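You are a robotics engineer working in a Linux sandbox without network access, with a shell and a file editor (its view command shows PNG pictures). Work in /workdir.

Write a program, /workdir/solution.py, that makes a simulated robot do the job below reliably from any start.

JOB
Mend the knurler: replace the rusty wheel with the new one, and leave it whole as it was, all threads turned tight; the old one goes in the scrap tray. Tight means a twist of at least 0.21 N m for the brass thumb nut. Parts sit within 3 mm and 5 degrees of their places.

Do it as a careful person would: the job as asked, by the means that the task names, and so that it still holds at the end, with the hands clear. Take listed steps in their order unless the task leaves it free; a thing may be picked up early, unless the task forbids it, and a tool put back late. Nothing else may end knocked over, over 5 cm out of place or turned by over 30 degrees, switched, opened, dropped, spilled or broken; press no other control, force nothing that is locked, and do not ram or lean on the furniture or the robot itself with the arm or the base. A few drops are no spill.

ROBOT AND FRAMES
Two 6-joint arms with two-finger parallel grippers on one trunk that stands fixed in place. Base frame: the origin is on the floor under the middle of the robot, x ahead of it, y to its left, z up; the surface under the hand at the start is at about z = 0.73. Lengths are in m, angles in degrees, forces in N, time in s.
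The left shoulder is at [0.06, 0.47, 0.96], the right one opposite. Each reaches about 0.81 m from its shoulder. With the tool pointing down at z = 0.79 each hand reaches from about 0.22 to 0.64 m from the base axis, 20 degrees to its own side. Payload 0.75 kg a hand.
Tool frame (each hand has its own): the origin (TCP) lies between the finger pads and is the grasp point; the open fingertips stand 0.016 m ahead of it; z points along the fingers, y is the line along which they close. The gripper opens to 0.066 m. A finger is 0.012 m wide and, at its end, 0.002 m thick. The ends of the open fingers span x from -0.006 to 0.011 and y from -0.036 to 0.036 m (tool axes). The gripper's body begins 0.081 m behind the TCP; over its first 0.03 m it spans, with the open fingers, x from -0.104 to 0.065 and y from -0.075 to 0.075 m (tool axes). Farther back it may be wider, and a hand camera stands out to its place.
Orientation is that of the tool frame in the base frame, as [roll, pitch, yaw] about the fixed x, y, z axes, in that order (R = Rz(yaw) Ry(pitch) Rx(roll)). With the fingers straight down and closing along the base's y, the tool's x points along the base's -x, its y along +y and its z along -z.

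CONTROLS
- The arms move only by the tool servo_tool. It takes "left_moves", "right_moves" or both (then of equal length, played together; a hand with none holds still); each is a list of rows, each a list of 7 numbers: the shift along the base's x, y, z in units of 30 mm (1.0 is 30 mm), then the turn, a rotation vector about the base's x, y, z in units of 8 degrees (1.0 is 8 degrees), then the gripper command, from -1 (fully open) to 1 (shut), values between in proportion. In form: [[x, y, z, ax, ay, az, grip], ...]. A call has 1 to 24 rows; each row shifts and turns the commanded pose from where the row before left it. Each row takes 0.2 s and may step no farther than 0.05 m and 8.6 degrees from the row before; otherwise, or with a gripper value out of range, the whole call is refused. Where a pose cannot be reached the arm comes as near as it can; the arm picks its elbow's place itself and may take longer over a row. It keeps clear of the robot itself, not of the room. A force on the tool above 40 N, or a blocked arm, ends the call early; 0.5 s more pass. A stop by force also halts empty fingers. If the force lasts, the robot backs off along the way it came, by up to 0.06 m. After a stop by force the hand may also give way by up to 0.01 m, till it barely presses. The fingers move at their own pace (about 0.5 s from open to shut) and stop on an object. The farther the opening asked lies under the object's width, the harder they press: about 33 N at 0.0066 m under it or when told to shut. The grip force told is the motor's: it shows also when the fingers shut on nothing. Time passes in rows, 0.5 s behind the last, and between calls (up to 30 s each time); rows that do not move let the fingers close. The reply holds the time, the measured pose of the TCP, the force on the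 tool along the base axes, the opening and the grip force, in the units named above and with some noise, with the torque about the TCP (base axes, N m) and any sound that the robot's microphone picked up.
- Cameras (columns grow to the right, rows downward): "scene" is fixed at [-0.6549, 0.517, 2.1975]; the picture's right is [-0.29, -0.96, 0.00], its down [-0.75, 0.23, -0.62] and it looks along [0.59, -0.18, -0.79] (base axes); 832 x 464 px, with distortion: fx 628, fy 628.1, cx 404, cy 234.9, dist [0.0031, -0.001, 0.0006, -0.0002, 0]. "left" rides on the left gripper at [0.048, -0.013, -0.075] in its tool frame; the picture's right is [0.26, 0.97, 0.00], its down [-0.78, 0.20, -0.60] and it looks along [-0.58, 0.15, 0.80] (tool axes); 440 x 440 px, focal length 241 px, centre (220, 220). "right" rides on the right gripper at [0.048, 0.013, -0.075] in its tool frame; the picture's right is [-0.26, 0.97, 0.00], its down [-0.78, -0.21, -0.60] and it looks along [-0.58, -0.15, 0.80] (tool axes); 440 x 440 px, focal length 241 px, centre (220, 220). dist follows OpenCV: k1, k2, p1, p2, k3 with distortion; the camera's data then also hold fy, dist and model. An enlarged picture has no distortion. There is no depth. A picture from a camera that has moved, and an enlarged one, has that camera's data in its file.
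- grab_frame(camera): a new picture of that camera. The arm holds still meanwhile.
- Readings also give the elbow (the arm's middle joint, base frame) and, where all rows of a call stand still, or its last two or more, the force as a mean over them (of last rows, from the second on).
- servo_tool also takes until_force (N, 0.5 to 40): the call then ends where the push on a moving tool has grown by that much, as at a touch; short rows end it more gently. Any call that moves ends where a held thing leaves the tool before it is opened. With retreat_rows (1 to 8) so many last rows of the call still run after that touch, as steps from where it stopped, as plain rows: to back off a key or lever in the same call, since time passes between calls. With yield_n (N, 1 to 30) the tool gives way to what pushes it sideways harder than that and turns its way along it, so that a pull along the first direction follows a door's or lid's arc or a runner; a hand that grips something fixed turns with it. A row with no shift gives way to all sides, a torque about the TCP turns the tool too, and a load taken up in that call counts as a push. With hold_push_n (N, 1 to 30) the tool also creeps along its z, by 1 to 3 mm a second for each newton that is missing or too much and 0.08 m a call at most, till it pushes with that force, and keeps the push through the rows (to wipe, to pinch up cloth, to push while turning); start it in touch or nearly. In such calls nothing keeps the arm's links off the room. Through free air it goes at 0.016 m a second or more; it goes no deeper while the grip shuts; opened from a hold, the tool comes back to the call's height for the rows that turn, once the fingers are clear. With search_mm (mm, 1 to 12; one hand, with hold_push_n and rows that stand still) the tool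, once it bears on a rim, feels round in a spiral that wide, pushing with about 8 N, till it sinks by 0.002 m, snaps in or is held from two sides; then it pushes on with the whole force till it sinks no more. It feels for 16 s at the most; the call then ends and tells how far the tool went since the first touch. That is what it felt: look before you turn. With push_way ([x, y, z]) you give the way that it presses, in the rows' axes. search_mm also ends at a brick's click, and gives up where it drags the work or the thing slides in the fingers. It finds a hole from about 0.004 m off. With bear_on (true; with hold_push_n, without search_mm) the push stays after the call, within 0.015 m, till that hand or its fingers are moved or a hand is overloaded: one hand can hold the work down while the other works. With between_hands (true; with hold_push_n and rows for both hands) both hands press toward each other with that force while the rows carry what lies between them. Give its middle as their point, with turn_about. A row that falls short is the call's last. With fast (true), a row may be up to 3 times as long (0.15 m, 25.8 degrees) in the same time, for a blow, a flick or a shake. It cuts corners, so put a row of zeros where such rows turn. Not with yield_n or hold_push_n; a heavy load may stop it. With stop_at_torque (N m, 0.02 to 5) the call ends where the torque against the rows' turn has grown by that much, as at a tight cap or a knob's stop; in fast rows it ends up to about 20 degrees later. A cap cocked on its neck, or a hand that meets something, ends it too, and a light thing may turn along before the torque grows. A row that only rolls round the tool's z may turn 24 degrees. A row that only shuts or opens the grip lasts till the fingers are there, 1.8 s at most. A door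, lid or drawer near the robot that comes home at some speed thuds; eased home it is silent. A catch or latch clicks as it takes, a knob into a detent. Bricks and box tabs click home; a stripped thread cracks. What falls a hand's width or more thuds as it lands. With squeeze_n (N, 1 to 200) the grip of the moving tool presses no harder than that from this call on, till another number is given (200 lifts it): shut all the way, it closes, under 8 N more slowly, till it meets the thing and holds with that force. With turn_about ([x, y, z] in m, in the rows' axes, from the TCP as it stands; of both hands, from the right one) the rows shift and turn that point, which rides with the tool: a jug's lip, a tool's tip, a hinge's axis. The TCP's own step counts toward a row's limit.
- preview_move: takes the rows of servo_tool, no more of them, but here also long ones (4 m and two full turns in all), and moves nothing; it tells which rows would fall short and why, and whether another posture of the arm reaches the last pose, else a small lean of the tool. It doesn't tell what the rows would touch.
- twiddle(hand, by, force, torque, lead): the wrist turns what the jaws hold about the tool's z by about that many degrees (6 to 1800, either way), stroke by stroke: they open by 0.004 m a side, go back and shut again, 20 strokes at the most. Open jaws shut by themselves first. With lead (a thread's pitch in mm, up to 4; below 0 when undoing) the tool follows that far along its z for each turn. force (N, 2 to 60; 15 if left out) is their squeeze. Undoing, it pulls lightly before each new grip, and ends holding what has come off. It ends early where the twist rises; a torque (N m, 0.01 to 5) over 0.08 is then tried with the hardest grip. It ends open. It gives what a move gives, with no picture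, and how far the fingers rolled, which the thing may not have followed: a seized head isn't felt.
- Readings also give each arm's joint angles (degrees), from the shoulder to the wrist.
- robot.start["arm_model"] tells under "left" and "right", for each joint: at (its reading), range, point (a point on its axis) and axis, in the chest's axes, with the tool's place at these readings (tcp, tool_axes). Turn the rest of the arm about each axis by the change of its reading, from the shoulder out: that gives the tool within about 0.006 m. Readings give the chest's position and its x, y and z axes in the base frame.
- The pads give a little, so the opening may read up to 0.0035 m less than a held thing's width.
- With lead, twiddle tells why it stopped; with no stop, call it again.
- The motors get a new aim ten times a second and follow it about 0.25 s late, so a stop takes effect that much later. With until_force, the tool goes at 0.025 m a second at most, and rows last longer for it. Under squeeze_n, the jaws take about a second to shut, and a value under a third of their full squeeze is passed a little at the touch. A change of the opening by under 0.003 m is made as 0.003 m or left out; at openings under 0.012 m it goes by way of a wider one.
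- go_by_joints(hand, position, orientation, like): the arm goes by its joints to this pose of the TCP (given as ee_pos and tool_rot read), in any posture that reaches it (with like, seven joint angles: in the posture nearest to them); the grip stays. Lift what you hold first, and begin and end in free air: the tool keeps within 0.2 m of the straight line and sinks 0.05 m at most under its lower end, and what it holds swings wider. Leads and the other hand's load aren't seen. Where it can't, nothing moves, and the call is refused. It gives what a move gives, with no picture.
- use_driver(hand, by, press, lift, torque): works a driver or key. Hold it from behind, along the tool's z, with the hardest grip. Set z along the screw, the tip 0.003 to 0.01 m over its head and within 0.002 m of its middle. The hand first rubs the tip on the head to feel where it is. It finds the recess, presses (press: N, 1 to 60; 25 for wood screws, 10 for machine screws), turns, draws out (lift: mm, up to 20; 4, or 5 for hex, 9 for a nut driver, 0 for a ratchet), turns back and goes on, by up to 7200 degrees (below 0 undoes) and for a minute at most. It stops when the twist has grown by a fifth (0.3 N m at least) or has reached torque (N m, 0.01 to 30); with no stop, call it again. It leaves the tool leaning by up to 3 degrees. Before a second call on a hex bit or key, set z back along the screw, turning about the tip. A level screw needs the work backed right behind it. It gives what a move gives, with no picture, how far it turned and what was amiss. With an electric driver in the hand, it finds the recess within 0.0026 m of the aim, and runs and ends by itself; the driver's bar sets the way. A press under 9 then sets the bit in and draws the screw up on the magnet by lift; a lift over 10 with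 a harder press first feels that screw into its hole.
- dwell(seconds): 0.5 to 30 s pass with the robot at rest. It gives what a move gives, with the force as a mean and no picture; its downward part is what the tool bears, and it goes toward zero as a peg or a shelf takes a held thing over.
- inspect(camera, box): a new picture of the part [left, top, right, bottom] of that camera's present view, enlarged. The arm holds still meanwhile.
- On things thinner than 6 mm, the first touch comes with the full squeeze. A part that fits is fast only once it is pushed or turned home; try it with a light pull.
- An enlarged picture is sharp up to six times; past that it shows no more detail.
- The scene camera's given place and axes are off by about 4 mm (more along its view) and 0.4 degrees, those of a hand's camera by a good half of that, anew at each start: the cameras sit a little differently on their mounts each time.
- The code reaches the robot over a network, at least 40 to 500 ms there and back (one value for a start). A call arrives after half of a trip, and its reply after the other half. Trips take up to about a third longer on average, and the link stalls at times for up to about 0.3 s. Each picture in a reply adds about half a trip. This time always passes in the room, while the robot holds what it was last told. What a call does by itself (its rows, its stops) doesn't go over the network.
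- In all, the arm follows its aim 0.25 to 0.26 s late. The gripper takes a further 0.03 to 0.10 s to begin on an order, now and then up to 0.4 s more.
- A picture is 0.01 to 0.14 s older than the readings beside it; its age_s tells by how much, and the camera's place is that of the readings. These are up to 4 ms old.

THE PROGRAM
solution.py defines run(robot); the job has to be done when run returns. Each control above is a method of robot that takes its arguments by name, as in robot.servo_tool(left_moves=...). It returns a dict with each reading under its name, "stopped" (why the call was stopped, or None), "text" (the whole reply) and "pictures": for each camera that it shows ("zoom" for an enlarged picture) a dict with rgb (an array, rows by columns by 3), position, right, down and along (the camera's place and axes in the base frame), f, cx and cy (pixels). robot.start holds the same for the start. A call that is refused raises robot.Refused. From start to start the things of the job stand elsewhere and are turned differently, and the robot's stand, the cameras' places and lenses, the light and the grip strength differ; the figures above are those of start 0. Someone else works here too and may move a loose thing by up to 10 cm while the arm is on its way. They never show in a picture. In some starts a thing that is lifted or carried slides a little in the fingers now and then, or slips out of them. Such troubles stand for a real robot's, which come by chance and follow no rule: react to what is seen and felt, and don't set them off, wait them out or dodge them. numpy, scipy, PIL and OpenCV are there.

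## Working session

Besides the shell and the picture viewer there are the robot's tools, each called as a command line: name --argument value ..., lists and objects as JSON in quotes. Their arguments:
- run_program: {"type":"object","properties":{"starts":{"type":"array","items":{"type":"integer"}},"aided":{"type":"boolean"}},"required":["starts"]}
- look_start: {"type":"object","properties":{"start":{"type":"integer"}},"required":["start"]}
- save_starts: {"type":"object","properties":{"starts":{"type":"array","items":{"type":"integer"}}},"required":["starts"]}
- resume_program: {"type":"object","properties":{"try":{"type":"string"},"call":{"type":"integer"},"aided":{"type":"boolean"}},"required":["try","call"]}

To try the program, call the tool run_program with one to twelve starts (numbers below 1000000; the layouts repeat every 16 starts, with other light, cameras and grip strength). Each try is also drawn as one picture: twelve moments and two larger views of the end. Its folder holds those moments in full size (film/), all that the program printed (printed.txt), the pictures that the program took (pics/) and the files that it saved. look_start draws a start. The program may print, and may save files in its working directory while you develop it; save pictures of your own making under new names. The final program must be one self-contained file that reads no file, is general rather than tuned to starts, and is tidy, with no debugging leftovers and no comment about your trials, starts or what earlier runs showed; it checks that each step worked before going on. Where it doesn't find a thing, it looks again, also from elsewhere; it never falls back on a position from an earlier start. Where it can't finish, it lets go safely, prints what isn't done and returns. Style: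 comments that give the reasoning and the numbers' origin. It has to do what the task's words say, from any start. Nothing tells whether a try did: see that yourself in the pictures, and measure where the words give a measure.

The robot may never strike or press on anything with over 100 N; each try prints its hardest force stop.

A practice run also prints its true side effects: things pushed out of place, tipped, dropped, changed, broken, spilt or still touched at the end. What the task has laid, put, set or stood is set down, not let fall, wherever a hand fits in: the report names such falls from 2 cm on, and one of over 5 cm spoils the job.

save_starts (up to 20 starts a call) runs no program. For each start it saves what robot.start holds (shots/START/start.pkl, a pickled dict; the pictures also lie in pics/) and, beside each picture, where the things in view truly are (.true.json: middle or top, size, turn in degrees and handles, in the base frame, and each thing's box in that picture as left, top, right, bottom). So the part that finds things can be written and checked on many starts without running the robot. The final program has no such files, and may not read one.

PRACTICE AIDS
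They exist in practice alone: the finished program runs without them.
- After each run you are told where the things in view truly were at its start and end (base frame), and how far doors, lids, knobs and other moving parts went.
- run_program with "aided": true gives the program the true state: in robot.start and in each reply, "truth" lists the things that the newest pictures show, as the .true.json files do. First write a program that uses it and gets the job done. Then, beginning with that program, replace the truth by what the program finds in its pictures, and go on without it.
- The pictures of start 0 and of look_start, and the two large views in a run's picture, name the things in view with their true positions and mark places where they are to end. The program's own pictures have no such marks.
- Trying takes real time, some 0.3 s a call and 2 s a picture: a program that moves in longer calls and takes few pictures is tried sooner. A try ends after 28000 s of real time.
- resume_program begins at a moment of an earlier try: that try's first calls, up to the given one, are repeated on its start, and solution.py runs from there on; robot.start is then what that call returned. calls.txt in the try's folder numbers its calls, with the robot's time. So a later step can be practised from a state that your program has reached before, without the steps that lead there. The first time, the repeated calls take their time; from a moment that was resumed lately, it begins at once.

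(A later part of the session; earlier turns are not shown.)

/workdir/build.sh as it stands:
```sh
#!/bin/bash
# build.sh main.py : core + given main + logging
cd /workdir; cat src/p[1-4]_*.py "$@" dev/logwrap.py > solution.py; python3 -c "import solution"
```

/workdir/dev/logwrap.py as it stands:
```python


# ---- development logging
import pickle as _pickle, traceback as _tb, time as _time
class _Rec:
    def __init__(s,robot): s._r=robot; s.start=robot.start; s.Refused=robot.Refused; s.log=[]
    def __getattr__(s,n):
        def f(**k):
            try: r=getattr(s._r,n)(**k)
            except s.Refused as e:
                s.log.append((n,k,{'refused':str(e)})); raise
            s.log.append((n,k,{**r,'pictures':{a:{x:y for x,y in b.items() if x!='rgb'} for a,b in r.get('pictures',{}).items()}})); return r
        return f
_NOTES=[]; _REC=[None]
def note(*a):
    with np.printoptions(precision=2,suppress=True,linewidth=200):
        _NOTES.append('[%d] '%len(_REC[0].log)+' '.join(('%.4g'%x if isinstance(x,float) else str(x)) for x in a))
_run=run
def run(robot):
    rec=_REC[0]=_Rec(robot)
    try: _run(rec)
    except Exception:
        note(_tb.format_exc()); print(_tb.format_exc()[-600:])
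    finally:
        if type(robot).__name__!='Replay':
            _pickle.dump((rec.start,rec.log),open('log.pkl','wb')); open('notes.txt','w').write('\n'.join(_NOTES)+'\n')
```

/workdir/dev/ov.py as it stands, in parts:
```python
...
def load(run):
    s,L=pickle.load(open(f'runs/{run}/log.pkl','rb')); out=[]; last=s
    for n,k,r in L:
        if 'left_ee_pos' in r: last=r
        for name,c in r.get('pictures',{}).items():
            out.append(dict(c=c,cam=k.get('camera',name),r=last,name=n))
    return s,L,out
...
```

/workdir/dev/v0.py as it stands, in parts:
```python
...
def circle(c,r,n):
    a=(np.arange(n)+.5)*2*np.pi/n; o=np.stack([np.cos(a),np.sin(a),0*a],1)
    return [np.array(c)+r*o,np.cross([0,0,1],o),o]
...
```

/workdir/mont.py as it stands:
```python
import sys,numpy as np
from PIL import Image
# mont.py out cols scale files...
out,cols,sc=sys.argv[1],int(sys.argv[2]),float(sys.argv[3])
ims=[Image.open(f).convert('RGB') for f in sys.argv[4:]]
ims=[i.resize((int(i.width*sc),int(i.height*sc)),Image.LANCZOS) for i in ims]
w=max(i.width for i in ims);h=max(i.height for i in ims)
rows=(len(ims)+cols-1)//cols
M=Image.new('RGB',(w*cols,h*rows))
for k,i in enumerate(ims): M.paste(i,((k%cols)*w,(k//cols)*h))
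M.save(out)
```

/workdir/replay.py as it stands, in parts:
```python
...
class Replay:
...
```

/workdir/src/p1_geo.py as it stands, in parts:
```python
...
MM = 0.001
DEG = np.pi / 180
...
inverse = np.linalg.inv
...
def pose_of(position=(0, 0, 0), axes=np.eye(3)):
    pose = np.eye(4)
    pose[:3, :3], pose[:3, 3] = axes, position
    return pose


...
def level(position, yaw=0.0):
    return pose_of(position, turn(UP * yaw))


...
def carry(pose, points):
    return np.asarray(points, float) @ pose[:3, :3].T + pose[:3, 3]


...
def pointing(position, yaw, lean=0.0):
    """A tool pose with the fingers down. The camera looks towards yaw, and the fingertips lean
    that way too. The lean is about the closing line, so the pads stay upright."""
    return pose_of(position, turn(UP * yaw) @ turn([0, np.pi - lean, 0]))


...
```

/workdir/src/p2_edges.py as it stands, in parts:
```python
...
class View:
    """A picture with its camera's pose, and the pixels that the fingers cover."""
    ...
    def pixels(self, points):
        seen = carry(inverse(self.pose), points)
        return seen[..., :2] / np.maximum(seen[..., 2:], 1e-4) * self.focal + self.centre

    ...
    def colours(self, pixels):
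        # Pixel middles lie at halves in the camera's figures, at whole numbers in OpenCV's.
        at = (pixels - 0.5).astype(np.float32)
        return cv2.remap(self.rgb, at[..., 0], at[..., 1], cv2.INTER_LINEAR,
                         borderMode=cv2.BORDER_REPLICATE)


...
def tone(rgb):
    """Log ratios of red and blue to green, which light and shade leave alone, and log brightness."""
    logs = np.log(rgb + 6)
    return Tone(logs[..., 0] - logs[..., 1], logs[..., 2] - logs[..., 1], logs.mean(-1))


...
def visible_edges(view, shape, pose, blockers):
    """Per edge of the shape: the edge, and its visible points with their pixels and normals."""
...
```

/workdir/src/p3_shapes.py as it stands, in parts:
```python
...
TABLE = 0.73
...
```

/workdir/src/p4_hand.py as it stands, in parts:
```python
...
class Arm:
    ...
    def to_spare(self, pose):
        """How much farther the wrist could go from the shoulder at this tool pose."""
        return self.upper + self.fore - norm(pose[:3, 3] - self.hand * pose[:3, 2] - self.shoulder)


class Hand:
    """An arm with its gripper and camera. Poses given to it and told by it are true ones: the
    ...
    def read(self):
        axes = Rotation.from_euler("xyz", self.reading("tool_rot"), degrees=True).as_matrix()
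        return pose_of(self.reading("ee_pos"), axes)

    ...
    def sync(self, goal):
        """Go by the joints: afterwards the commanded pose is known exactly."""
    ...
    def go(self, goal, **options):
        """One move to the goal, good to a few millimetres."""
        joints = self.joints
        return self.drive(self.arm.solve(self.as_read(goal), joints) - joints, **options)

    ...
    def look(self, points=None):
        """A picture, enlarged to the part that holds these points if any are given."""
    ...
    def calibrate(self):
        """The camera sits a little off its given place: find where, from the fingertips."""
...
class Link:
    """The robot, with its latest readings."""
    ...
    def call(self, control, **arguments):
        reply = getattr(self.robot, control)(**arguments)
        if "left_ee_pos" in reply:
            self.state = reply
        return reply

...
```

```bash
cd /workdir; cat $(ls -d runs/* | tail -1)/notes.txt | sed 's/\[np.float.*//' | cut -c1-200
```

```text
[5] cal 0.9933 149 [-3.15  0.65  3.25 -0.07  0.08  0.14]
[6] fix left 0.6433 404 err [1.9  1.29 0.91 0.85 0.12 1.84] sig [0.36 0.38 0.28 0.15 0.16 0.06]
[7] fix left 0.7054 443 err [1.69 1.14 1.01 0.88 0.01 1.85] sig [0.28 0.29 0.21 0.11 0.13 0.05]
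[10] fix left 0.7015 289 err [ 0.19  1.32  0.87  0.52 -0.09  1.71] sig [0.15 0.19 0.29 0.18 0.13 0.11]
[21] 0 0.0287 [ 0.31 -0.82  3.13  0.37 -0.21  0.09] [ -1.49  -0.12   3.23   0.43  -0.43 -96.  ] [  1.61  -4.02   6.53  -0.61  -0.5  -94.51] [0.21, -0.11, 0.38]
[26] 1 0.0406 [ -0.09  -3.62   6.06  -0.12  -0.04 -81.31] [-11.09 -15.82   3.66   1.87  -1.47 164.98] [  5.41 -24.22   2.36  -7.27   3.01 -99.98] [-0.01, 0.02, -0.17]
[35] 2 0.0291 [ 0.31 -1.02  3.78 -0.2  -0.29 -1.51] [-12.19  10.48 -10.82   3.33   1.19 -99.78] [ -11.19    8.78  -12.82    0.37    1.77 -100.  ] [-0.04, -0.02, -0.07]
[44] 3 0.0292 [ 0.81 -1.12 -0.09  1.03  1.04 -1.91] [ -9.59   7.58  -5.79   6.16  -2.04 -96.7 ] [ -0.49   0.88 -11.49  -2.06  -0.68 -95.72] [-0.27, -0.25, 0.09]
[53] 4 0.0291 [ 1.01 -0.12  0.33  0.24 -0.18 -2.01] [  -3.59    0.98    3.83    4.16   -5.5  -100.22] [  1.01   1.38  -0.17  -5.38  -4.4  -98.3 ] [0.28, -0.04, 0.24]
[62] 5 0.0284 [ 0.51 -0.72 -0.04  0.31 -0.11 -1.71] [-13.79   7.78  -0.24   7.34  -5.71 -99.98] [  2.61   3.28   0.96  -5.39  -4.28 -98.1 ] [-0.12, -0.18, 0.12]
[71] 6 0.0286 [ 1.31 -0.42 -2.42  0.76  0.14 -1.61] [  -6.99    3.28    2.08    5.53   -5.72 -100.22] [  1.51   1.88  -1.82  -4.93  -4.29 -98.29] [0.13, -0.07, 0.09]
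[80] 7 0.0284 [ 0.31 -1.72 -0.79  1.76  1.28 -2.01] [ -10.99   -4.22   -8.99    6.64   -5.58 -118.46] [  -8.79   -3.92  -11.59    2.99   -4.49 -117.75] [-0.01, 0.08, 0.02]
[89] 8 0.0282 [ 0.11 -0.92  0.13 -0.03 -0.01 -2.11] [-12.19  10.78  -1.27   4.99  -2.93 -96.41] [-28.39 -26.72  -2.47  -2.5    0.34 -74.21] [0.0, 0.03, -0.02]
[98] 9 0.0284 [ 0.21 -0.82 -1.74 -0.26 -0.22 -1.11] [  -3.79   -2.22   -7.34   -0.83    0.29 -139.01] [  -2.09   -0.32  -10.54   -4.04    2.05 -138.22] [-0.01, 0.04, 0.07]
[104] PIC nut free left 104 0.0439 
[106] lift 0.012 [ 0.21 -0.82  3.53  0.09 -0.18 -0.31] 0.0284 [-5.2, 5.1, 0.6]
[107] lift 0.02 [-2.69  2.48 -4.77  0.1   0.73  0.59] 0 [1.9, -3.9, -0.1]
[108] lift 0.035 [ 1.61 -1.12  4.83 -0.72 -0.47  0.09] 0 [4.7, -5.9, -3.2]
[109] PIC nut held left 109 0 
[110] PIC nut held zoom left 110 0 
[115] put [-0.89 -0.02  2.43 -0.09  0.19 -0.11] [-0.4, 1.4, 4.4]
[118] PIC nut on table left 118 0.0459 
[120] PIC nut far left 120 0.0459 
[124] PIC stud left 124 0.0459 
[129] cal 1 144 [ 1.29 -0.1   1.34  0.02  0.05 -0.08]
[130] fix right 0.5832 347 err [-0.75  3.63 -0.49  2.35  0.87 -0.66] sig [0.43 0.46 0.37 0.17 0.19 0.08]
[131] fix right 0.6307 374 err [-1.13  3.7  -0.3   2.33  0.74 -0.67] sig [0.34 0.35 0.31 0.13 0.15 0.06]
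[134] fix right 0.8104 312 err [-1.82  4.47 -0.02  2.22  0.43 -1.08] sig [0.16 0.18 0.2  0.17 0.15 0.09]
[142] 0 0.0286 [-0.48 -0.47  0.32 -0.06 -0.02  0.3 ] [ 0.02 -0.87  0.02  0.04 -0.37  0.3 ] [-1.98 -1.17  1.52 -0.13 -0.07 -0.4 ] [-0.08, -0.02, -0.13]
[152] 1 0.0284 [ 0.22 -0.97 -0.36  0.54 -0.39  0.11] [-0.68 -0.17 -0.86  0.61 -0.45  0.11] [-0.38 -1.47 -0.86  0.47 -0.43 -0.6 ] [0.04, -0.21, -0.07]
[158] 2 0.0284 [ 0.02 -1.07  0.07  0.55 -0.5  -0.6 ] [-0.68 -0.17 -0.43  0.76 -0.45  0.31] [-0.68 -1.67 -0.13  0.39 -0.37 -0.59] [0.04, -0.15, -0.11]
[168] 3 0.0284 [-0.28 -0.77 -0.01  0.9  -0.45  0.61] [-0.48 -0.47 -0.21  0.9  -0.49  1.51] [ 0.52  1.63  1.39  1.4  -0.47  0.43] [0.18, -0.21, -0.09]
[178] 4 0.0282 [ 1.22 -1.97 -1.38 -0.19 -0.16 -0.  ] [-1.28  0.93 -2.28 -0.32 -0.34  0.69] [-2.28 -1.07 -3.48 -0.72  0.16 -0.5 ] [-0.11, 0.07, -0.12]
[188] 5 0.0286 [-1.08  0.63  1.44 -0.35  0.89  0.01] [ 0.92 -1.37  0.44 -0.81  0.47  0.6 ] [-1.48  2.83  0.94 -0.06  0.78 -0.08] [0.16, -0.11, -0.11]
[198] 6 0.0284 [-0.58 -0.17  1.37 -0.96  0.5  -0.6 ] [ 0.42 -0.77  0.37 -1.07  0.18  0.2 ] [-0.48 -0.17  0.17 -0.95  0.37 -0.9 ] [0.07, 0.04, -0.11]
[204] 7 0.0284 [-0.58 -0.27  0.79 -1.03  0.42 -0.7 ] [ 0.42 -0.77  0.39 -1.14  0.1   0.19] [-0.28  1.03  0.59 -0.74  0.31 -0.8 ] [0.09, 0.07, -0.11]
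[210] 8 0.0282 [-0.68  0.13  0.92 -1.03  0.42 -0.4 ] [ 0.42 -0.67  0.32 -1.28  0.09  0.39] [-0.08  0.53  0.32 -0.8   0.24 -1.  ] [0.0, 0.08, -0.11]
[216] 9 0.0284 [-0.38 -0.17  0.84 -0.95  0.36 -0.7 ] [ 0.12 -0.27  0.34 -0.93  0.19  0.2 ] [-1.58  0.23  0.64 -0.92  0.72 -0.79] [0.07, -0.02, -0.09]
[218] PIC nut free right 218 0.0444 
[220] lift 0.012 [ 0.72  0.93  3.02  0.33 -0.47  0.05] 0.0282 [-0.4, -1.2, -3.2]
[221] lift 0.02 [-1.28 -0.47 -0.78 -0.38  0.39 -0.02] 0.0282 [2.4, 2.2, -3.3]
[222] lift 0.035 [ 0.22  1.03  0.62  0.39 -0.26  0.15] 0.0282 [1.5, 1.4, -3.6]
[223] PIC nut held right 223 0.0282 
[224] PIC nut held zoom right 224 0.0282 
[229] put [-2.28 -2.17 -1.08 -0.51  0.23  0.28] [-2.4, -2.5, 8.8]
[232] PIC nut on table right 232 0.0462 
[234] PIC nut far right 234 0.0462 
[238] PIC stud right 238 0.0462 
[242] fix right 0.5537 237 err [-1.17  4.11 -0.36  2.26  0.32 -0.68] sig [0.22 0.28 0.3  0.13 0.15 0.05]
[243] PIC bridge seated right 243 0.0503 
[253] False [-0.73 -0.11 -0.24  0.64 -0.7  -0.12]
[254] PIC bridge before grip right 254 0.0503 
[255] 0.0316
[256] lift 0.062 [-0.93  1.19  8.16  0.14 -0.2  -0.03] 0.0316 [10.9, 15.6, -8.5]
[257] lift 0.072 [-1.03  3.09 14.36  0.84 -0.4  -0.03] 0.032 [8.5, 9.4, -19.6]
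[258] lift 0.085 [  1.07   0.79 -21.24  -0.66  -0.03   0.68] 0 [-3.0, -4.5, -0.5]
[259] PIC bridge held right 259 0 
[260] PIC bridge held zoom right 260 0 
[264] put [ 1.37 -0.41  2.76  0.04 -0.41  0.18] [-3.9, -7.4, 3.9]
[267] PIC bridge on table right 267 0.0502 
[269] PIC bridge far right 269 0.0502 
[272] fix right 0.5913 136 err [-1.17  3.91  1.87  1.77  0.5  -0.87] sig [0.32 0.28 0.53 0.17 0.18 0.11]
[273] PIC old wheel seated right 273 0.066 
[275] fix right 0.2969 57 err [-1.17  3.91  1.87  1.77  0.5  -0.87] sig [0.52 0.46 0.57 0.26 0.28 0.16]
[276] PIC old wheel seated right 276 0.066 
[278] fix right 0.3842 78 err [-1.17  3.91  1.87  1.77  0.5  -0.87] sig [0.6  0.36 0.39 0.16 0.32 0.1 ]
[279] PIC old wheel seated right 279 0.066 
[282] False
[283] 0
[284] lift 0.045 [  4.77   0.59 -18.87   0.23  -0.58  -0.04] 0 [-18.1, -22.7, 25.3]
[285] lift 0.06 [ 5.17  1.09 -3.87  0.43 -0.68 -0.05] 0 [-2.8, -4.6, -0.3]
[286] lift 0.075 [ 1.87  0.19  4.53  0.33 -0.58 -0.04] 0 [-0.4, 1.3, -4.1]
[287] lift 0.085 [-1.43  0.09  1.03 -0.07  0.22 -0.12] 0 [-0.2, 1.5, -3.0]
[288] PIC old held right 288 0 
[289] PIC old held zoom right 289 0 
[291] PIC over tray right 291 0 
[296] PIC in tray right 296 0.0581 
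[298] PIC naked right 298 0.0581 
[299] PIC peg right 299 0.0581 
[300] PIC peg right 300 0.0581 
[302] PIC naked right 302 0.0581 
[303] PIC peg right 303 0.0581 
[304] PIC peg right 304 0.0581 
[306] PIC naked right 306 0.0581 
[307] PIC peg right 307 0.0581 
[308] PIC peg right 308 0.0581 
[312] PIC new wheel left 312 0.0459 
[314] PIC new wheel left 314 0.0459 
[316] PIC new wheel left 316 0.0459 
[320] 0.0462
[322] PIC new held zoom left 322 0.0462 
[324] PIC new over axle left 324 0.0462 
```

```bash
cd /workdir && python3 - <<'E'
import pickle
s,log=pickle.load(open('runs/012_start9/log.pkl','rb'))
for i,(n,k,r) in enumerate(log):
    if r.get('stopped') or 15<i+1<27: print(i+1,n,len(k.get('left_moves',k.get('right_moves',[]))),r.get('stopped'),r.get('left_joint angles'),r.get('left_wrist_force'),r.get('left_torque'),r.get('left_width'),r.get('left_grasp_force'),[l for l in r['text'].split('\n') if not l.startswith(('left_','right_','chest','clock'))], [(t['centre'][2],t['yaw']) for t in r.get('truth',[]) if 'nut' in t['name']])
E
ls -la --time-style=full-iso runs/012_start9/pics/000_left.png runs/012_start9/solution.py runs/012_start9/film.png
```

```text
16 servo_tool 1 None [53.2, 45.6, 0.0, 68.2, 0.6, 65.7, -88.7] [-0.9, 0.3, 1.3] [0.01, 0.06, 0.02] 0.0461 0.0 ["left joints allow a turn about the tool's z of: [80.0, -260.0]"] [(0.799, -90.0), (0.799, -90.0)]
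17 servo_tool 1 None [53.2, 45.6, 0.0, 68.4, 0.8, 65.6, -88.9] [-0.6, -0.7, 3.2] [-0.06, 0.0, 0.06] 0.0287 22.8 ["left joints allow a turn about the tool's z of: [80.0, -260.0]"] [(0.799, -90.0), (0.799, -90.0)]
18 servo_tool 15 None [53.1, 45.6, 0.0, 68.3, 0.7, 65.2, -172.9] [-0.8, -2.4, 0.6] [0.21, -0.11, 0.38] 0.0289 23.4 ["left joints allow a turn about the tool's z of: [0.0, -350.0]"] [(0.799, -138.0), (0.799, -90.0)]
19 servo_tool 1 None [53.3, 45.6, 0.0, 68.2, 0.9, 65.5, -173.7] [-1.8, 2.6, 0.9] [-0.11, -0.02, 0.07] 0.0439 0.0 ["left joints allow a turn about the tool's z of: [0.0, -350.0]"] [(0.799, -138.0), (0.799, -90.0)]
20 servo_tool 24 None [52.8, 45.6, 0.0, 68.3, 1.0, 65.4, -30.8] [0.2, -1.0, 1.5] [0.04, -0.01, -0.03] 0.0439 0.0 ["left joints allow a turn about the tool's z of: [140.0, -200.0]"] [(0.799, -137.0), (0.799, -90.0)]
21 servo_tool 6 None [53.0, 45.6, 0.0, 69.0, 1.1, 65.5, 5.3] [-0.6, 1.6, 3.6] [-0.07, -0.01, -0.24] 0.0449 3.2 ["left joints allow a turn about the tool's z of: [180.0, -170.0]"] [(0.799, -137.0), (0.799, -90.0)]
22 servo_tool 11 stopped in row 3 (left hand): the held thing left the tool; the commanded pose is now the measured one [53.1, 45.7, 0.0, 68.7, 0.4, 65.4, -6.8] [2.8, -4.1, 0.0] [0.02, 0.03, -0.02] 0.0439 0.2 ["left joints allow a turn about the tool's z of: [160.0, -180.0]", 'stopped in row 3 (left hand): the held thing left the tool; the commanded pose is now the measured one'] [(0.799, -137.0), (0.799, -90.0)]
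23 servo_tool 1 None [53.1, 45.6, 0.0, 68.8, 0.4, 65.4, -7.5] [-1.4, 2.8, 0.7] [-0.02, -0.12, -0.37] 0.0406 22.5 ["left joints allow a turn about the tool's z of: [160.0, -180.0]"] [(0.799, -137.0), (0.799, -90.0)]
24 servo_tool 24 stopped in row 13 (left hand): the held thing left the tool; the commanded pose is now the measured one [51.2, 45.8, 0.0, 67.9, 0.9, 67.5, -76.0] [1.7, 0.3, 3.5] [-0.01, 0.02, -0.17] 0.0136 4.7 ["left joints allow a turn about the tool's z of: [100.0, -250.0]", 'stopped in row 13 (left hand): the held thing left the tool; the commanded pose is now the measured one'] [(0.799, -137.0), (0.799, -90.0)]
25 servo_tool 1 None [51.6, 45.8, 0.0, 68.0, 1.1, 67.2, -75.5] [-0.2, 0.3, 0.3] [0.0, -0.01, -0.01] 0.0435 0.1 ["left joints allow a turn about the tool's z of: [100.0, -250.0]"] [(0.799, -137.0), (0.799, -90.0)]
26 servo_tool 24 stopped in row 16 (left hand): the force on the tool passed its limit at 40 N (the readings are from after the stop); the commanded pose is now the measured one [52.8, 46.0, 0.0, 67.5, -1.0, 72.9, 11.4] [-0.2, -0.7, -0.2] [-0.06, -0.04, 0.03] 0.0435 0.0 ["left joints allow a turn about the tool's z of: [180.0, -160.0]", 'stops so far: 1, the hardest at 40 N', 'stopped in row 16 (left hand): the force on the tool passed its limit at 40 N (the readings are from after the stop); the commanded pose is now the measured one'] [(0.799, -137.0), (0.799, -90.0)]
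32 servo_tool 15 stopped in row 15 (left hand): the held thing left the tool; the commanded pose is now the measured one [53.6, 45.9, 0.0, 64.6, -1.3, 66.4, -167.9] [1.8, -1.1, 0.2] [-0.04, -0.02, -0.07] 0.0 25.3 ["left joints allow a turn about the tool's z of: [0.0, -340.0]", 'stops so far: 1, the hardest at 40 N', 'stopped in row 15 (left hand): the held thing left the tool; the commanded pose is now the measured one'] [(0.799, -137.0), (0.799, -90.0)]
77 servo_tool 14 stopped in row 12 (left hand): the held thing left the tool; the commanded pose is now the measured one [51.2, 40.6, 0.0, 74.9, 3.6, 57.5, -153.7] [1.8, -1.1, -0.1] [-0.01, 0.08, 0.02] 0.0 19.5 ["left joints allow a turn about the tool's z of: [20.0, -330.0]", 'stops so far: 1, the hardest at 40 N', 'stopped in row 12 (left hand): the held thing left the tool; the commanded pose is now the measured one'] [(0.799, -151.0), (0.799, -90.0)]
86 servo_tool 15 stopped in row 15 (left hand): the held thing left the tool; the commanded pose is now the measured one [52.3, 44.9, 0.0, 67.8, 2.6, 62.1, -174.0] [0.8, -1.1, 1.5] [0.0, 0.03, -0.02] 0.0061 22.8 ["left joints allow a turn about the tool's z of: [0.0, -350.0]", 'stops so far: 1, the hardest at 40 N', 'stopped in row 15 (left hand): the held thing left the tool; the commanded pose is now the measured one'] [(0.799, -151.0), (0.799, -90.0)]
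89 servo_tool 6 stopped in row 4 (left hand): the force on the tool passed its limit at 42 N (the readings are from after the stop); the commanded pose is now the measured one [49.4, 45.9, 0.0, 65.5, -0.2, 70.5, -18.1] [1.0, -3.0, 1.4] [0.03, 0.12, -0.01] 0.0444 0.2 ["left joints allow a turn about the tool's z of: [150.0, -190.0]", 'stops so far: 2, the hardest at 42 N', 'stopped in row 4 (left hand): the force on the tool passed its limit at 42 N (the readings are from after the stop); the commanded pose is now the measured one'] [(0.799, -151.0), (0.799, -90.0)]
95 servo_tool 15 stopped in row 8 (left hand): the held thing left the tool; the commanded pose is now the measured one [52.9, 45.1, 0.0, 66.0, 0.5, 69.2, -130.1] [-1.8, 2.4, -1.0] [-0.01, 0.04, 0.07] 0.0002 0.1 ["left joints allow a turn about the tool's z of: [40.0, -300.0]", 'stops so far: 2, the hardest at 42 N', 'stopped in row 8 (left hand): the held thing left the tool; the commanded pose is now the measured one'] [(0.799, -151.0), (0.799, -90.0)]
107 servo_tool 1 stopped in row 1 (left hand): the held thing left the tool; the commanded pose is now the measured one [53.5, 43.9, 0.0, 65.8, -0.1, 69.5, 1.2] [1.9, -3.9, -0.1] [0.1, 0.01, -0.02] 0.0 0.1 ["left joints allow a turn about the tool's z of: [170.0, -170.0]", 'stops so far: 2, the hardest at 42 N', 'stopped in row 1 (left hand): the held thing left the tool; the commanded pose is now the measured one'] [(0.799, -151.0), (0.799, -90.0)]
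258 servo_tool 2 stopped in row 2 (right hand): the held thing left the tool; the commanded pose is now the measured one [19.1, -26.5, 0.0, 125.4, 0.1, 79.6, 17.5] [-0.1, 0.4, 0.0] [0.01, 0.0, 0.0] 0.0459 0.0 ["right joints allow a turn about the tool's z of: [210.0, -140.0]", 'stops so far: 2, the hardest at 42 N', 'stopped in row 2 (right hand): the held thing left the tool; the commanded pose is now the measured one'] [(0.799, -151.0), (0.738, -85.0)]
281 servo_tool 2 stopped in row 2 (right hand): the force on the tool passed its limit at 48 N (the readings are from after the stop); the commanded pose is now the measured one [19.1, -26.5, 0.0, 125.4, 0.1, 79.6, 17.5] [0.5, 0.5, -0.6] [0.0, -0.02, 0.01] 0.0459 0.1 ["right joints allow a turn about the tool's z of: [120.0, -230.0]", 'stops so far: 3, the hardest at 48 N', 'stopped in row 2 (right hand): the force on the tool passed its limit at 48 N (the readings are from after the stop); the commanded pose is now the measured one'] [(0.799, -151.0), (0.738, -85.0)]
282 servo_tool 5 stopped in row 5 (right hand): the force on the tool passed its limit at 40 N (the readings are from after the stop); the commanded pose is now the measured one [19.1, -26.5, 0.0, 125.4, 0.1, 79.6, 17.5] [0.7, 0.3, 0.4] [-0.05, 0.01, 0.02] 0.0459 0.0 ["right joints allow a turn about the tool's z of: [120.0, -230.0]", 'stops so far: 4, the hardest at 48 N', 'stopped in row 5 (right hand): the force on the tool passed its limit at 40 N (the readings are from after the stop); the commanded pose is now the measured one'] [(0.799, -151.0), (0.738, -85.0)]
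285 servo_tool 1 stopped in row 1 (right hand): the force on the tool passed its limit at 43 N (the readings are from after the stop); the commanded pose is now the measured one [19.1, -26.5, 0.0, 125.4, 0.1, 79.6, 17.5] [-0.4, 0.2, 0.3] [0.01, -0.04, 0.01] 0.0459 0.1 ["right joints allow a turn about the tool's z of: [120.0, -230.0]", 'stops so far: 5, the hardest at 48 N', 'stopped in row 1 (right hand): the force on the tool passed its limit at 43 N (the readings are from after the stop); the commanded pose is now the measured one'] [(0.799, -151.0), (0.738, -85.0)]
-rw-r--r-- 1 agent agent 1152364 1970-01-01 00:00:00.000000000 +0000 runs/012_start9/film.png
-rw-r--r-- 1 agent agent  318741 1970-01-01 00:00:00.000000000 +0000 runs/012_start9/pics/000_left.png
-rw-r--r-- 1 agent agent   35466 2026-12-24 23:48:33.770929474 +0000 runs/012_start9/solution.py
```

View /workdir/runs/012_start9/film.png

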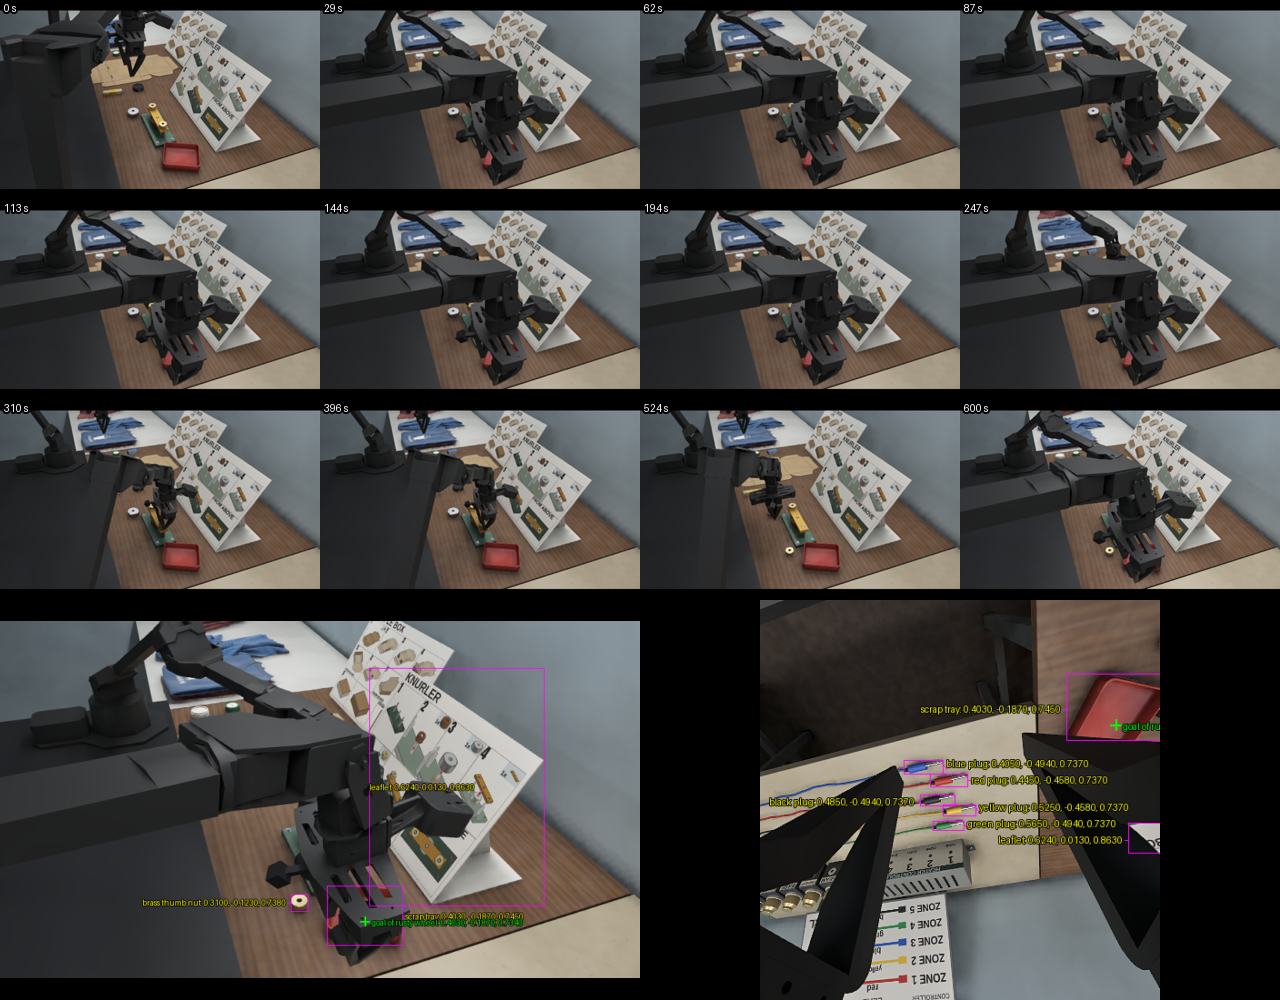

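```bash
cd /workdir && cat > pk.py <<'E'
import sys,os
from replay import Replay
# pk.py run out cols scale call...
R=Replay(sys.argv[1]); fs=[list(R.log[int(c)-1][2]['pictures'].values())[0]['file'] for c in sys.argv[5:]]
os.system(f'python3 mont.py {sys.argv[2]} {sys.argv[3]} {sys.argv[4]} '+' '.join(fs))
E
python3 pk.py 012_start9 pics/m.png 4 0.9 223 224 232 234 238 243 254 300 312 314 316 322
```

```text
(no output)
```

View /workdir/pics/m.png

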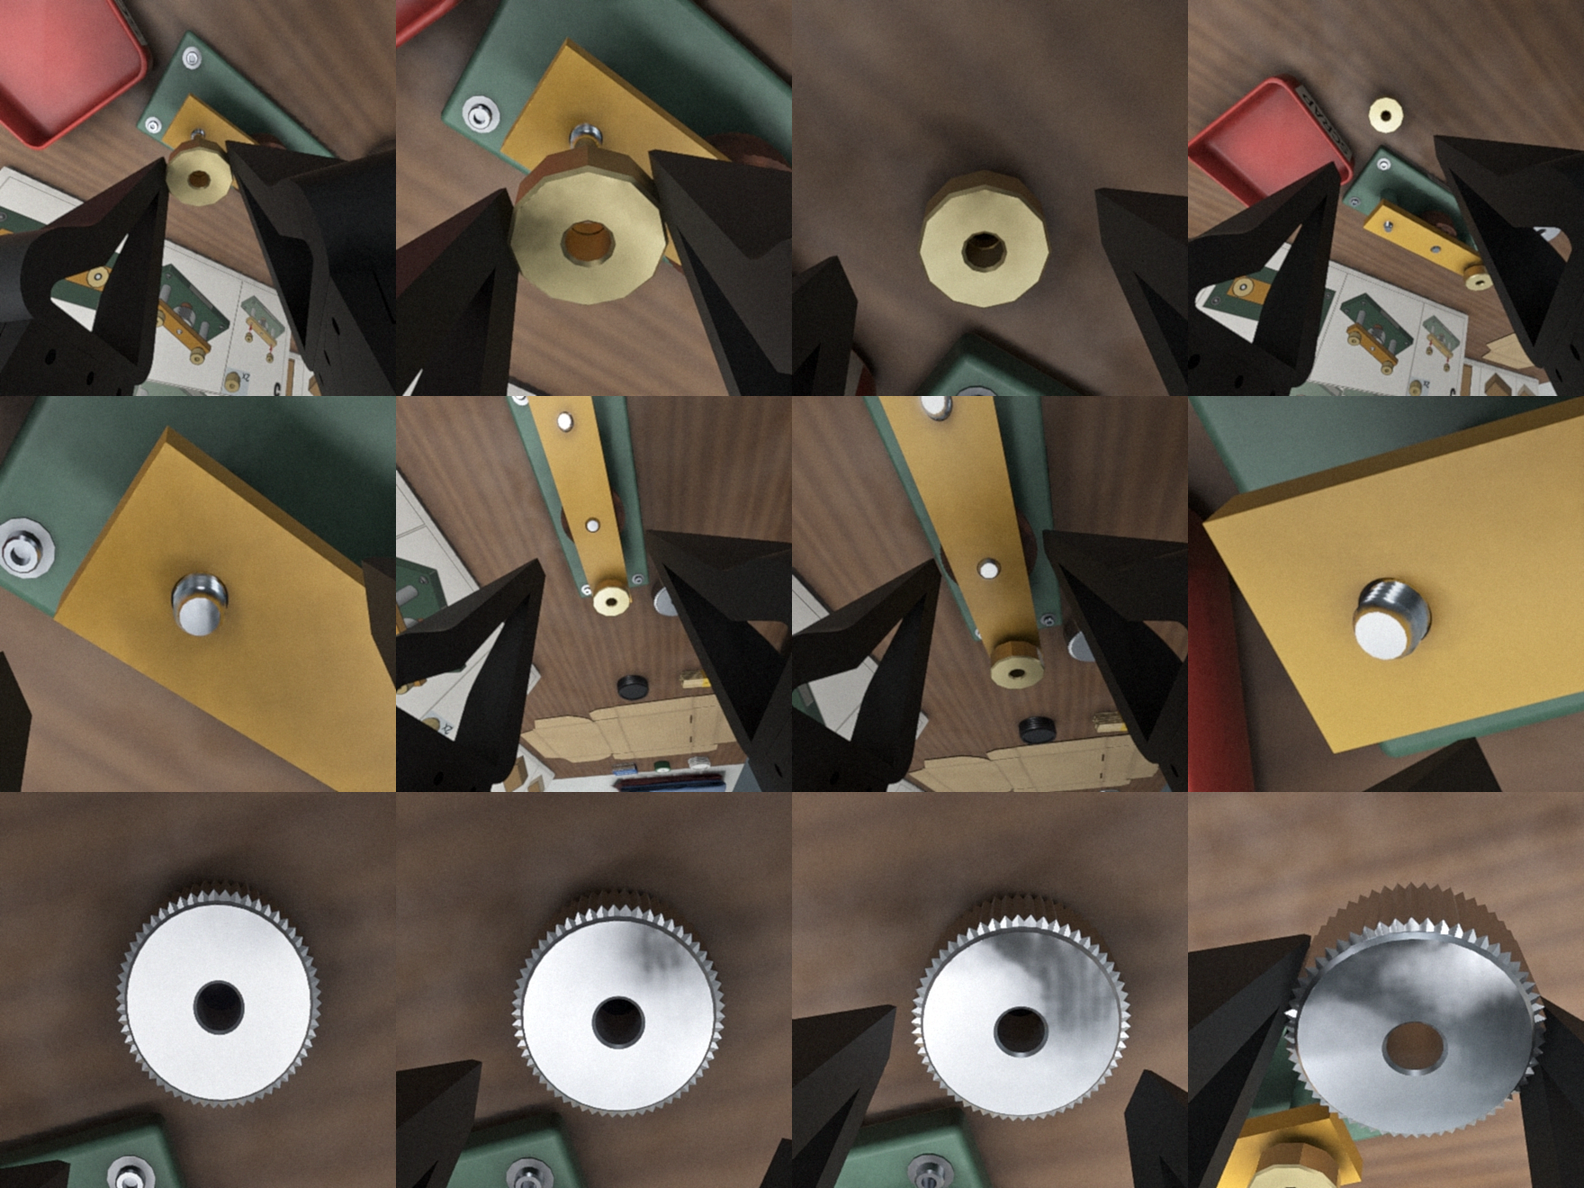

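```bash
cd /workdir && cat > dev/h.py <<'E'
import pickle,sys,json,glob,re,numpy as np,cv2
sys.path.insert(0,'/workdir')
from PIL import Image
from replay import Replay
exec(''.join(open(f).read() for f in sorted(glob.glob('/workdir/src/p*.py'))))
np.set_printoptions(precision=2,suppress=True,linewidth=220)
def mmdeg(v): return np.r_[v[:3]/MM,v[3:]/DEG]
def pic(R,c):
    p=dict(list(R.log[c-1][2]['pictures'].values())[0]); p['rgb']=np.array(Image.open(p['file']).convert('RGB')); return p
def overlay(view,items,sc=2):
    im=cv2.resize(view.rgb.clip(0,255).astype(np.uint8),None,fx=sc,fy=sc,interpolation=cv2.INTER_CUBIC)
    for shape,pose in items:
        for e,p,px,n in visible_edges(view,shape,pose,()):
            for q in px: cv2.circle(im,tuple(int(v) for v in q*sc),1,(255,0,255),-1)
    return im
def save(ims,cols,path='/workdir/pics/m.png'):
    h=max(i.shape[0] for i in ims); w=max(i.shape[1] for i in ims); M=np.zeros((h*((len(ims)+cols-1)//cols),w*cols,3),np.uint8)
    for k,i in enumerate(ims): M[k//cols*h:k//cols*h+i.shape[0],k%cols*w:k%cols*w+i.shape[1]]=i
    Image.fromarray(M).save(path)
E
cat > t10.py <<'E'
exec(open('dev/h.py').read())
for i in range(16):
    s=pickle.load(open(f'shots/{i}/start.pkl','rb')); v=View(s['pictures']['scene'])
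    T=json.load(open(glob.glob(f'shots/{i}/pics/*scene.true.json')[0])); T=T if isinstance(T,list) else T.get('things',T)
    T={t['name']:t for t in T if 'centre' in t}
    def tn(p):
        c=v.colours(v.pixels(np.array(p))[None])[0]; t=tone(c); return np.median(np.array(t),1)
    out=''
    if 'yellow bridge' in T:
        c=T['yellow bridge']; K=level([*c['centre'][:2],TABLE],c['yaw']*DEG)
        out+=f" wood {tn(carry(K,[[x,y,0] for x in np.linspace(-.12,.12,13) for y in(-.06,-.08,-.1)]))} green {tn(carry(K,[[x,-.03,.014] for x in np.linspace(-.07,.07,9)]))} yel {tn(carry(K,[[x,0,.061] for x in(-.03,-.02,.02,.03)]))}"
        L=T.get('leaflet')
        if L:
            n=K[:3,1]; foot=(np.array(L['centre'])-K[:3,3])@n-.0965
            out+=' foot %.0f'%(foot*1e3)+' lx %.0f yaw %.0f'%(carry(inverse(K),L['centre'])[0]*1e3,L['yaw']-c['yaw'])
        for k in('new wheel','scrap tray'):
            if k in T: out+=f" {k[-4:]} {np.round(carry(inverse(K),T[k]['centre'])[:2]*1e3)}"
        out+=' K %.2f %.2f'%tuple(K[:2,3])
    print(i,out)
E
python3 t10.py
```

```text
0  wood [-0.01  0.04  4.53] green [-0.19 -0.07  4.54] yel [ 0.18 -0.57  5.17] foot 184 lx -52 yaw -10 heel [  57. -111.] tray [197. -42.] K 0.28 0.26
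1  wood [ 0.12 -0.11  4.46] green [-0.24 -0.08  4.53] yel [ 0.14 -0.46  4.98] foot 199 lx -34 yaw 19 heel [-59. -91.] tray [163. -18.] K 0.38 0.04
2  wood [ 0.23 -0.22  4.31] green [-0.13 -0.15  4.42] yel [ 0.21 -0.52  4.9 ] heel [-164.   -9.] tray [163. -79.] K 0.43 0.04
3  wood [ 0.24 -0.2   4.59] green [-0.12 -0.13  4.65] yel [ 0.21 -0.49  5.06] foot 154 lx 1 yaw 3 heel [-217.  -20.] tray [176.   1.] K 0.38 -0.07
4  wood [ 0.23 -0.25  4.41] green [-0.13 -0.19  3.98] yel [ 0.21 -0.58  5.02] foot 152 lx -15 yaw -4 heel [-190.  -10.] tray [176. -39.] K 0.38 -0.01
5  wood [ 0.19 -0.14  4.36] green [-0.17 -0.08  4.1 ] yel [ 0.2  -0.47  4.9 ] foot 182 lx 17 yaw -4 heel [  53. -104.] tray [194. -14.] K 0.42 0.12
6  wood [ 0.18 -0.14  4.56] green [-0.17 -0.07  4.72] yel [ 0.16 -0.42  5.17] foot 195 lx 4 yaw 3 heel [-129.   -1.] tray [163.  11.] K 0.38 -0.01
7  wood [ 0.21 -0.2   4.49] green [-0.17 -0.13  4.37] yel [ 0.22 -0.59  4.95] foot 132 lx -68 yaw 0 heel [ -53. -153.] tray [170.   5.] K 0.48 -0.12
8  wood [ 0.23 -0.21  4.56] green [-0.12 -0.14  4.47] yel [ 0.18 -0.4   5.11] foot 144 lx -37 yaw -10 heel [ -96. -110.] tray [182. -57.] K 0.38 0.09
9  wood [ 0.19 -0.16  4.42] green [-0.22 -0.08  4.48] yel [ 0.14 -0.5   5.07] foot 150 lx -28 yaw 0 heel [-118.  -65.] tray [170.  24.] K 0.38 -0.01
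10  wood [ 0.21 -0.16  4.6 ] green [-0.12 -0.13  4.54] yel [ 0.2  -0.48  5.13] heel [  49. -116.] tray [148.  38.] K 0.48 0.09
11  wood [ 0.19 -0.18  4.34] green [-0.18 -0.14  3.44] yel [ 0.2  -0.52  5.  ] foot 211 lx 36 yaw -3 heel [-139.  -38.] tray [156.  86.] K 0.38 -0.01
12  wood [ 0.26 -0.24  4.18] green [-0.11 -0.17  4.05] yel [ 0.26 -0.63  4.71] heel [-161.   37.] tray [188. -40.] K 0.38 -0.01
13  wood [ 0.25 -0.23  4.42] green [-0.11 -0.16  4.55] yel [ 0.24 -0.53  4.96] heel [-163.   26.] tray [146.   7.] K 0.43 -0.07
14  wood [ 0.18 -0.16  4.47] green [-0.22 -0.12  4.19] yel [ 0.17 -0.48  4.96] foot 134 lx 14 yaw -4 heel [12. 73.] tray [170.   3.] K 0.43 0.04
15  wood [ 0.18 -0.17  4.58] green [-0.17 -0.11  4.64] yel [ 0.17 -0.49  5.09] foot 58 lx -109 yaw 0 heel [-118.  -82.] tray [166. -38.] K 0.43 0.04
```

```bash
cd /workdir && python3 - <<'E'
p='dev/logwrap.py'; t=open(p).read()
t=t.replace("_run=run\ndef run(robot):\n","_run=run\ndef run(robot):\n    t0=_time.time()\n").replace("    finally:\n","    finally:\n        note('real %.0f s'%(_time.time()-t0))\n")
open(p,'w').write(t)
E
cat > dev/e5.py <<'E'
def vantage(h,point,dist,yaw):
    for lean in np.arange(0,41,5)*DEG:
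        p=pointing(point,yaw,lean)@pose_of([.27*(dist+.075)-.048,0,-dist])
        if h.arm.to_spare(p)>.02: break
    return p
def run(robot):
    link=Link(robot); H={s:Hand(link,s) for s in('left','right')}
    H['left'].sync(pointing([.26,.22,1.0],0,15*DEG)); H['right'].sync(pointing([.26,-.16,1.0],0,15*DEG))
    Tr={}
    for s in('left','right','scene'):
        r=link.call('grab_frame',camera=s); Tr.update({t['name']:t for t in r['truth'] if 'centre' in t})
    c=Tr['yellow bridge']; K=level([*c['centre'][:2],TABLE],c['yaw']*DEG)
    s,o=('left','right') if K[1,3]>0 else ('right','left'); h=H[s]
    H[o].go(pointing([.27,.4 if o=='left' else -.4,1.0],0))
    h.go(vantage(h,K[:3,3],.19,0)); note(h.calibrate().share); h.look()
    h.go(vantage(h,K[:3,3],.29,0)); h.look()
    w=np.array(Tr['new wheel']['centre']); w[2]=TABLE
    d=w-h.arm.shoulder
    h.go(vantage(h,w,.15,np.arctan2(d[1],d[0]))); h.look()
E
./build.sh dev/common.py dev/e5.py && echo ok
```

```text
ok
```

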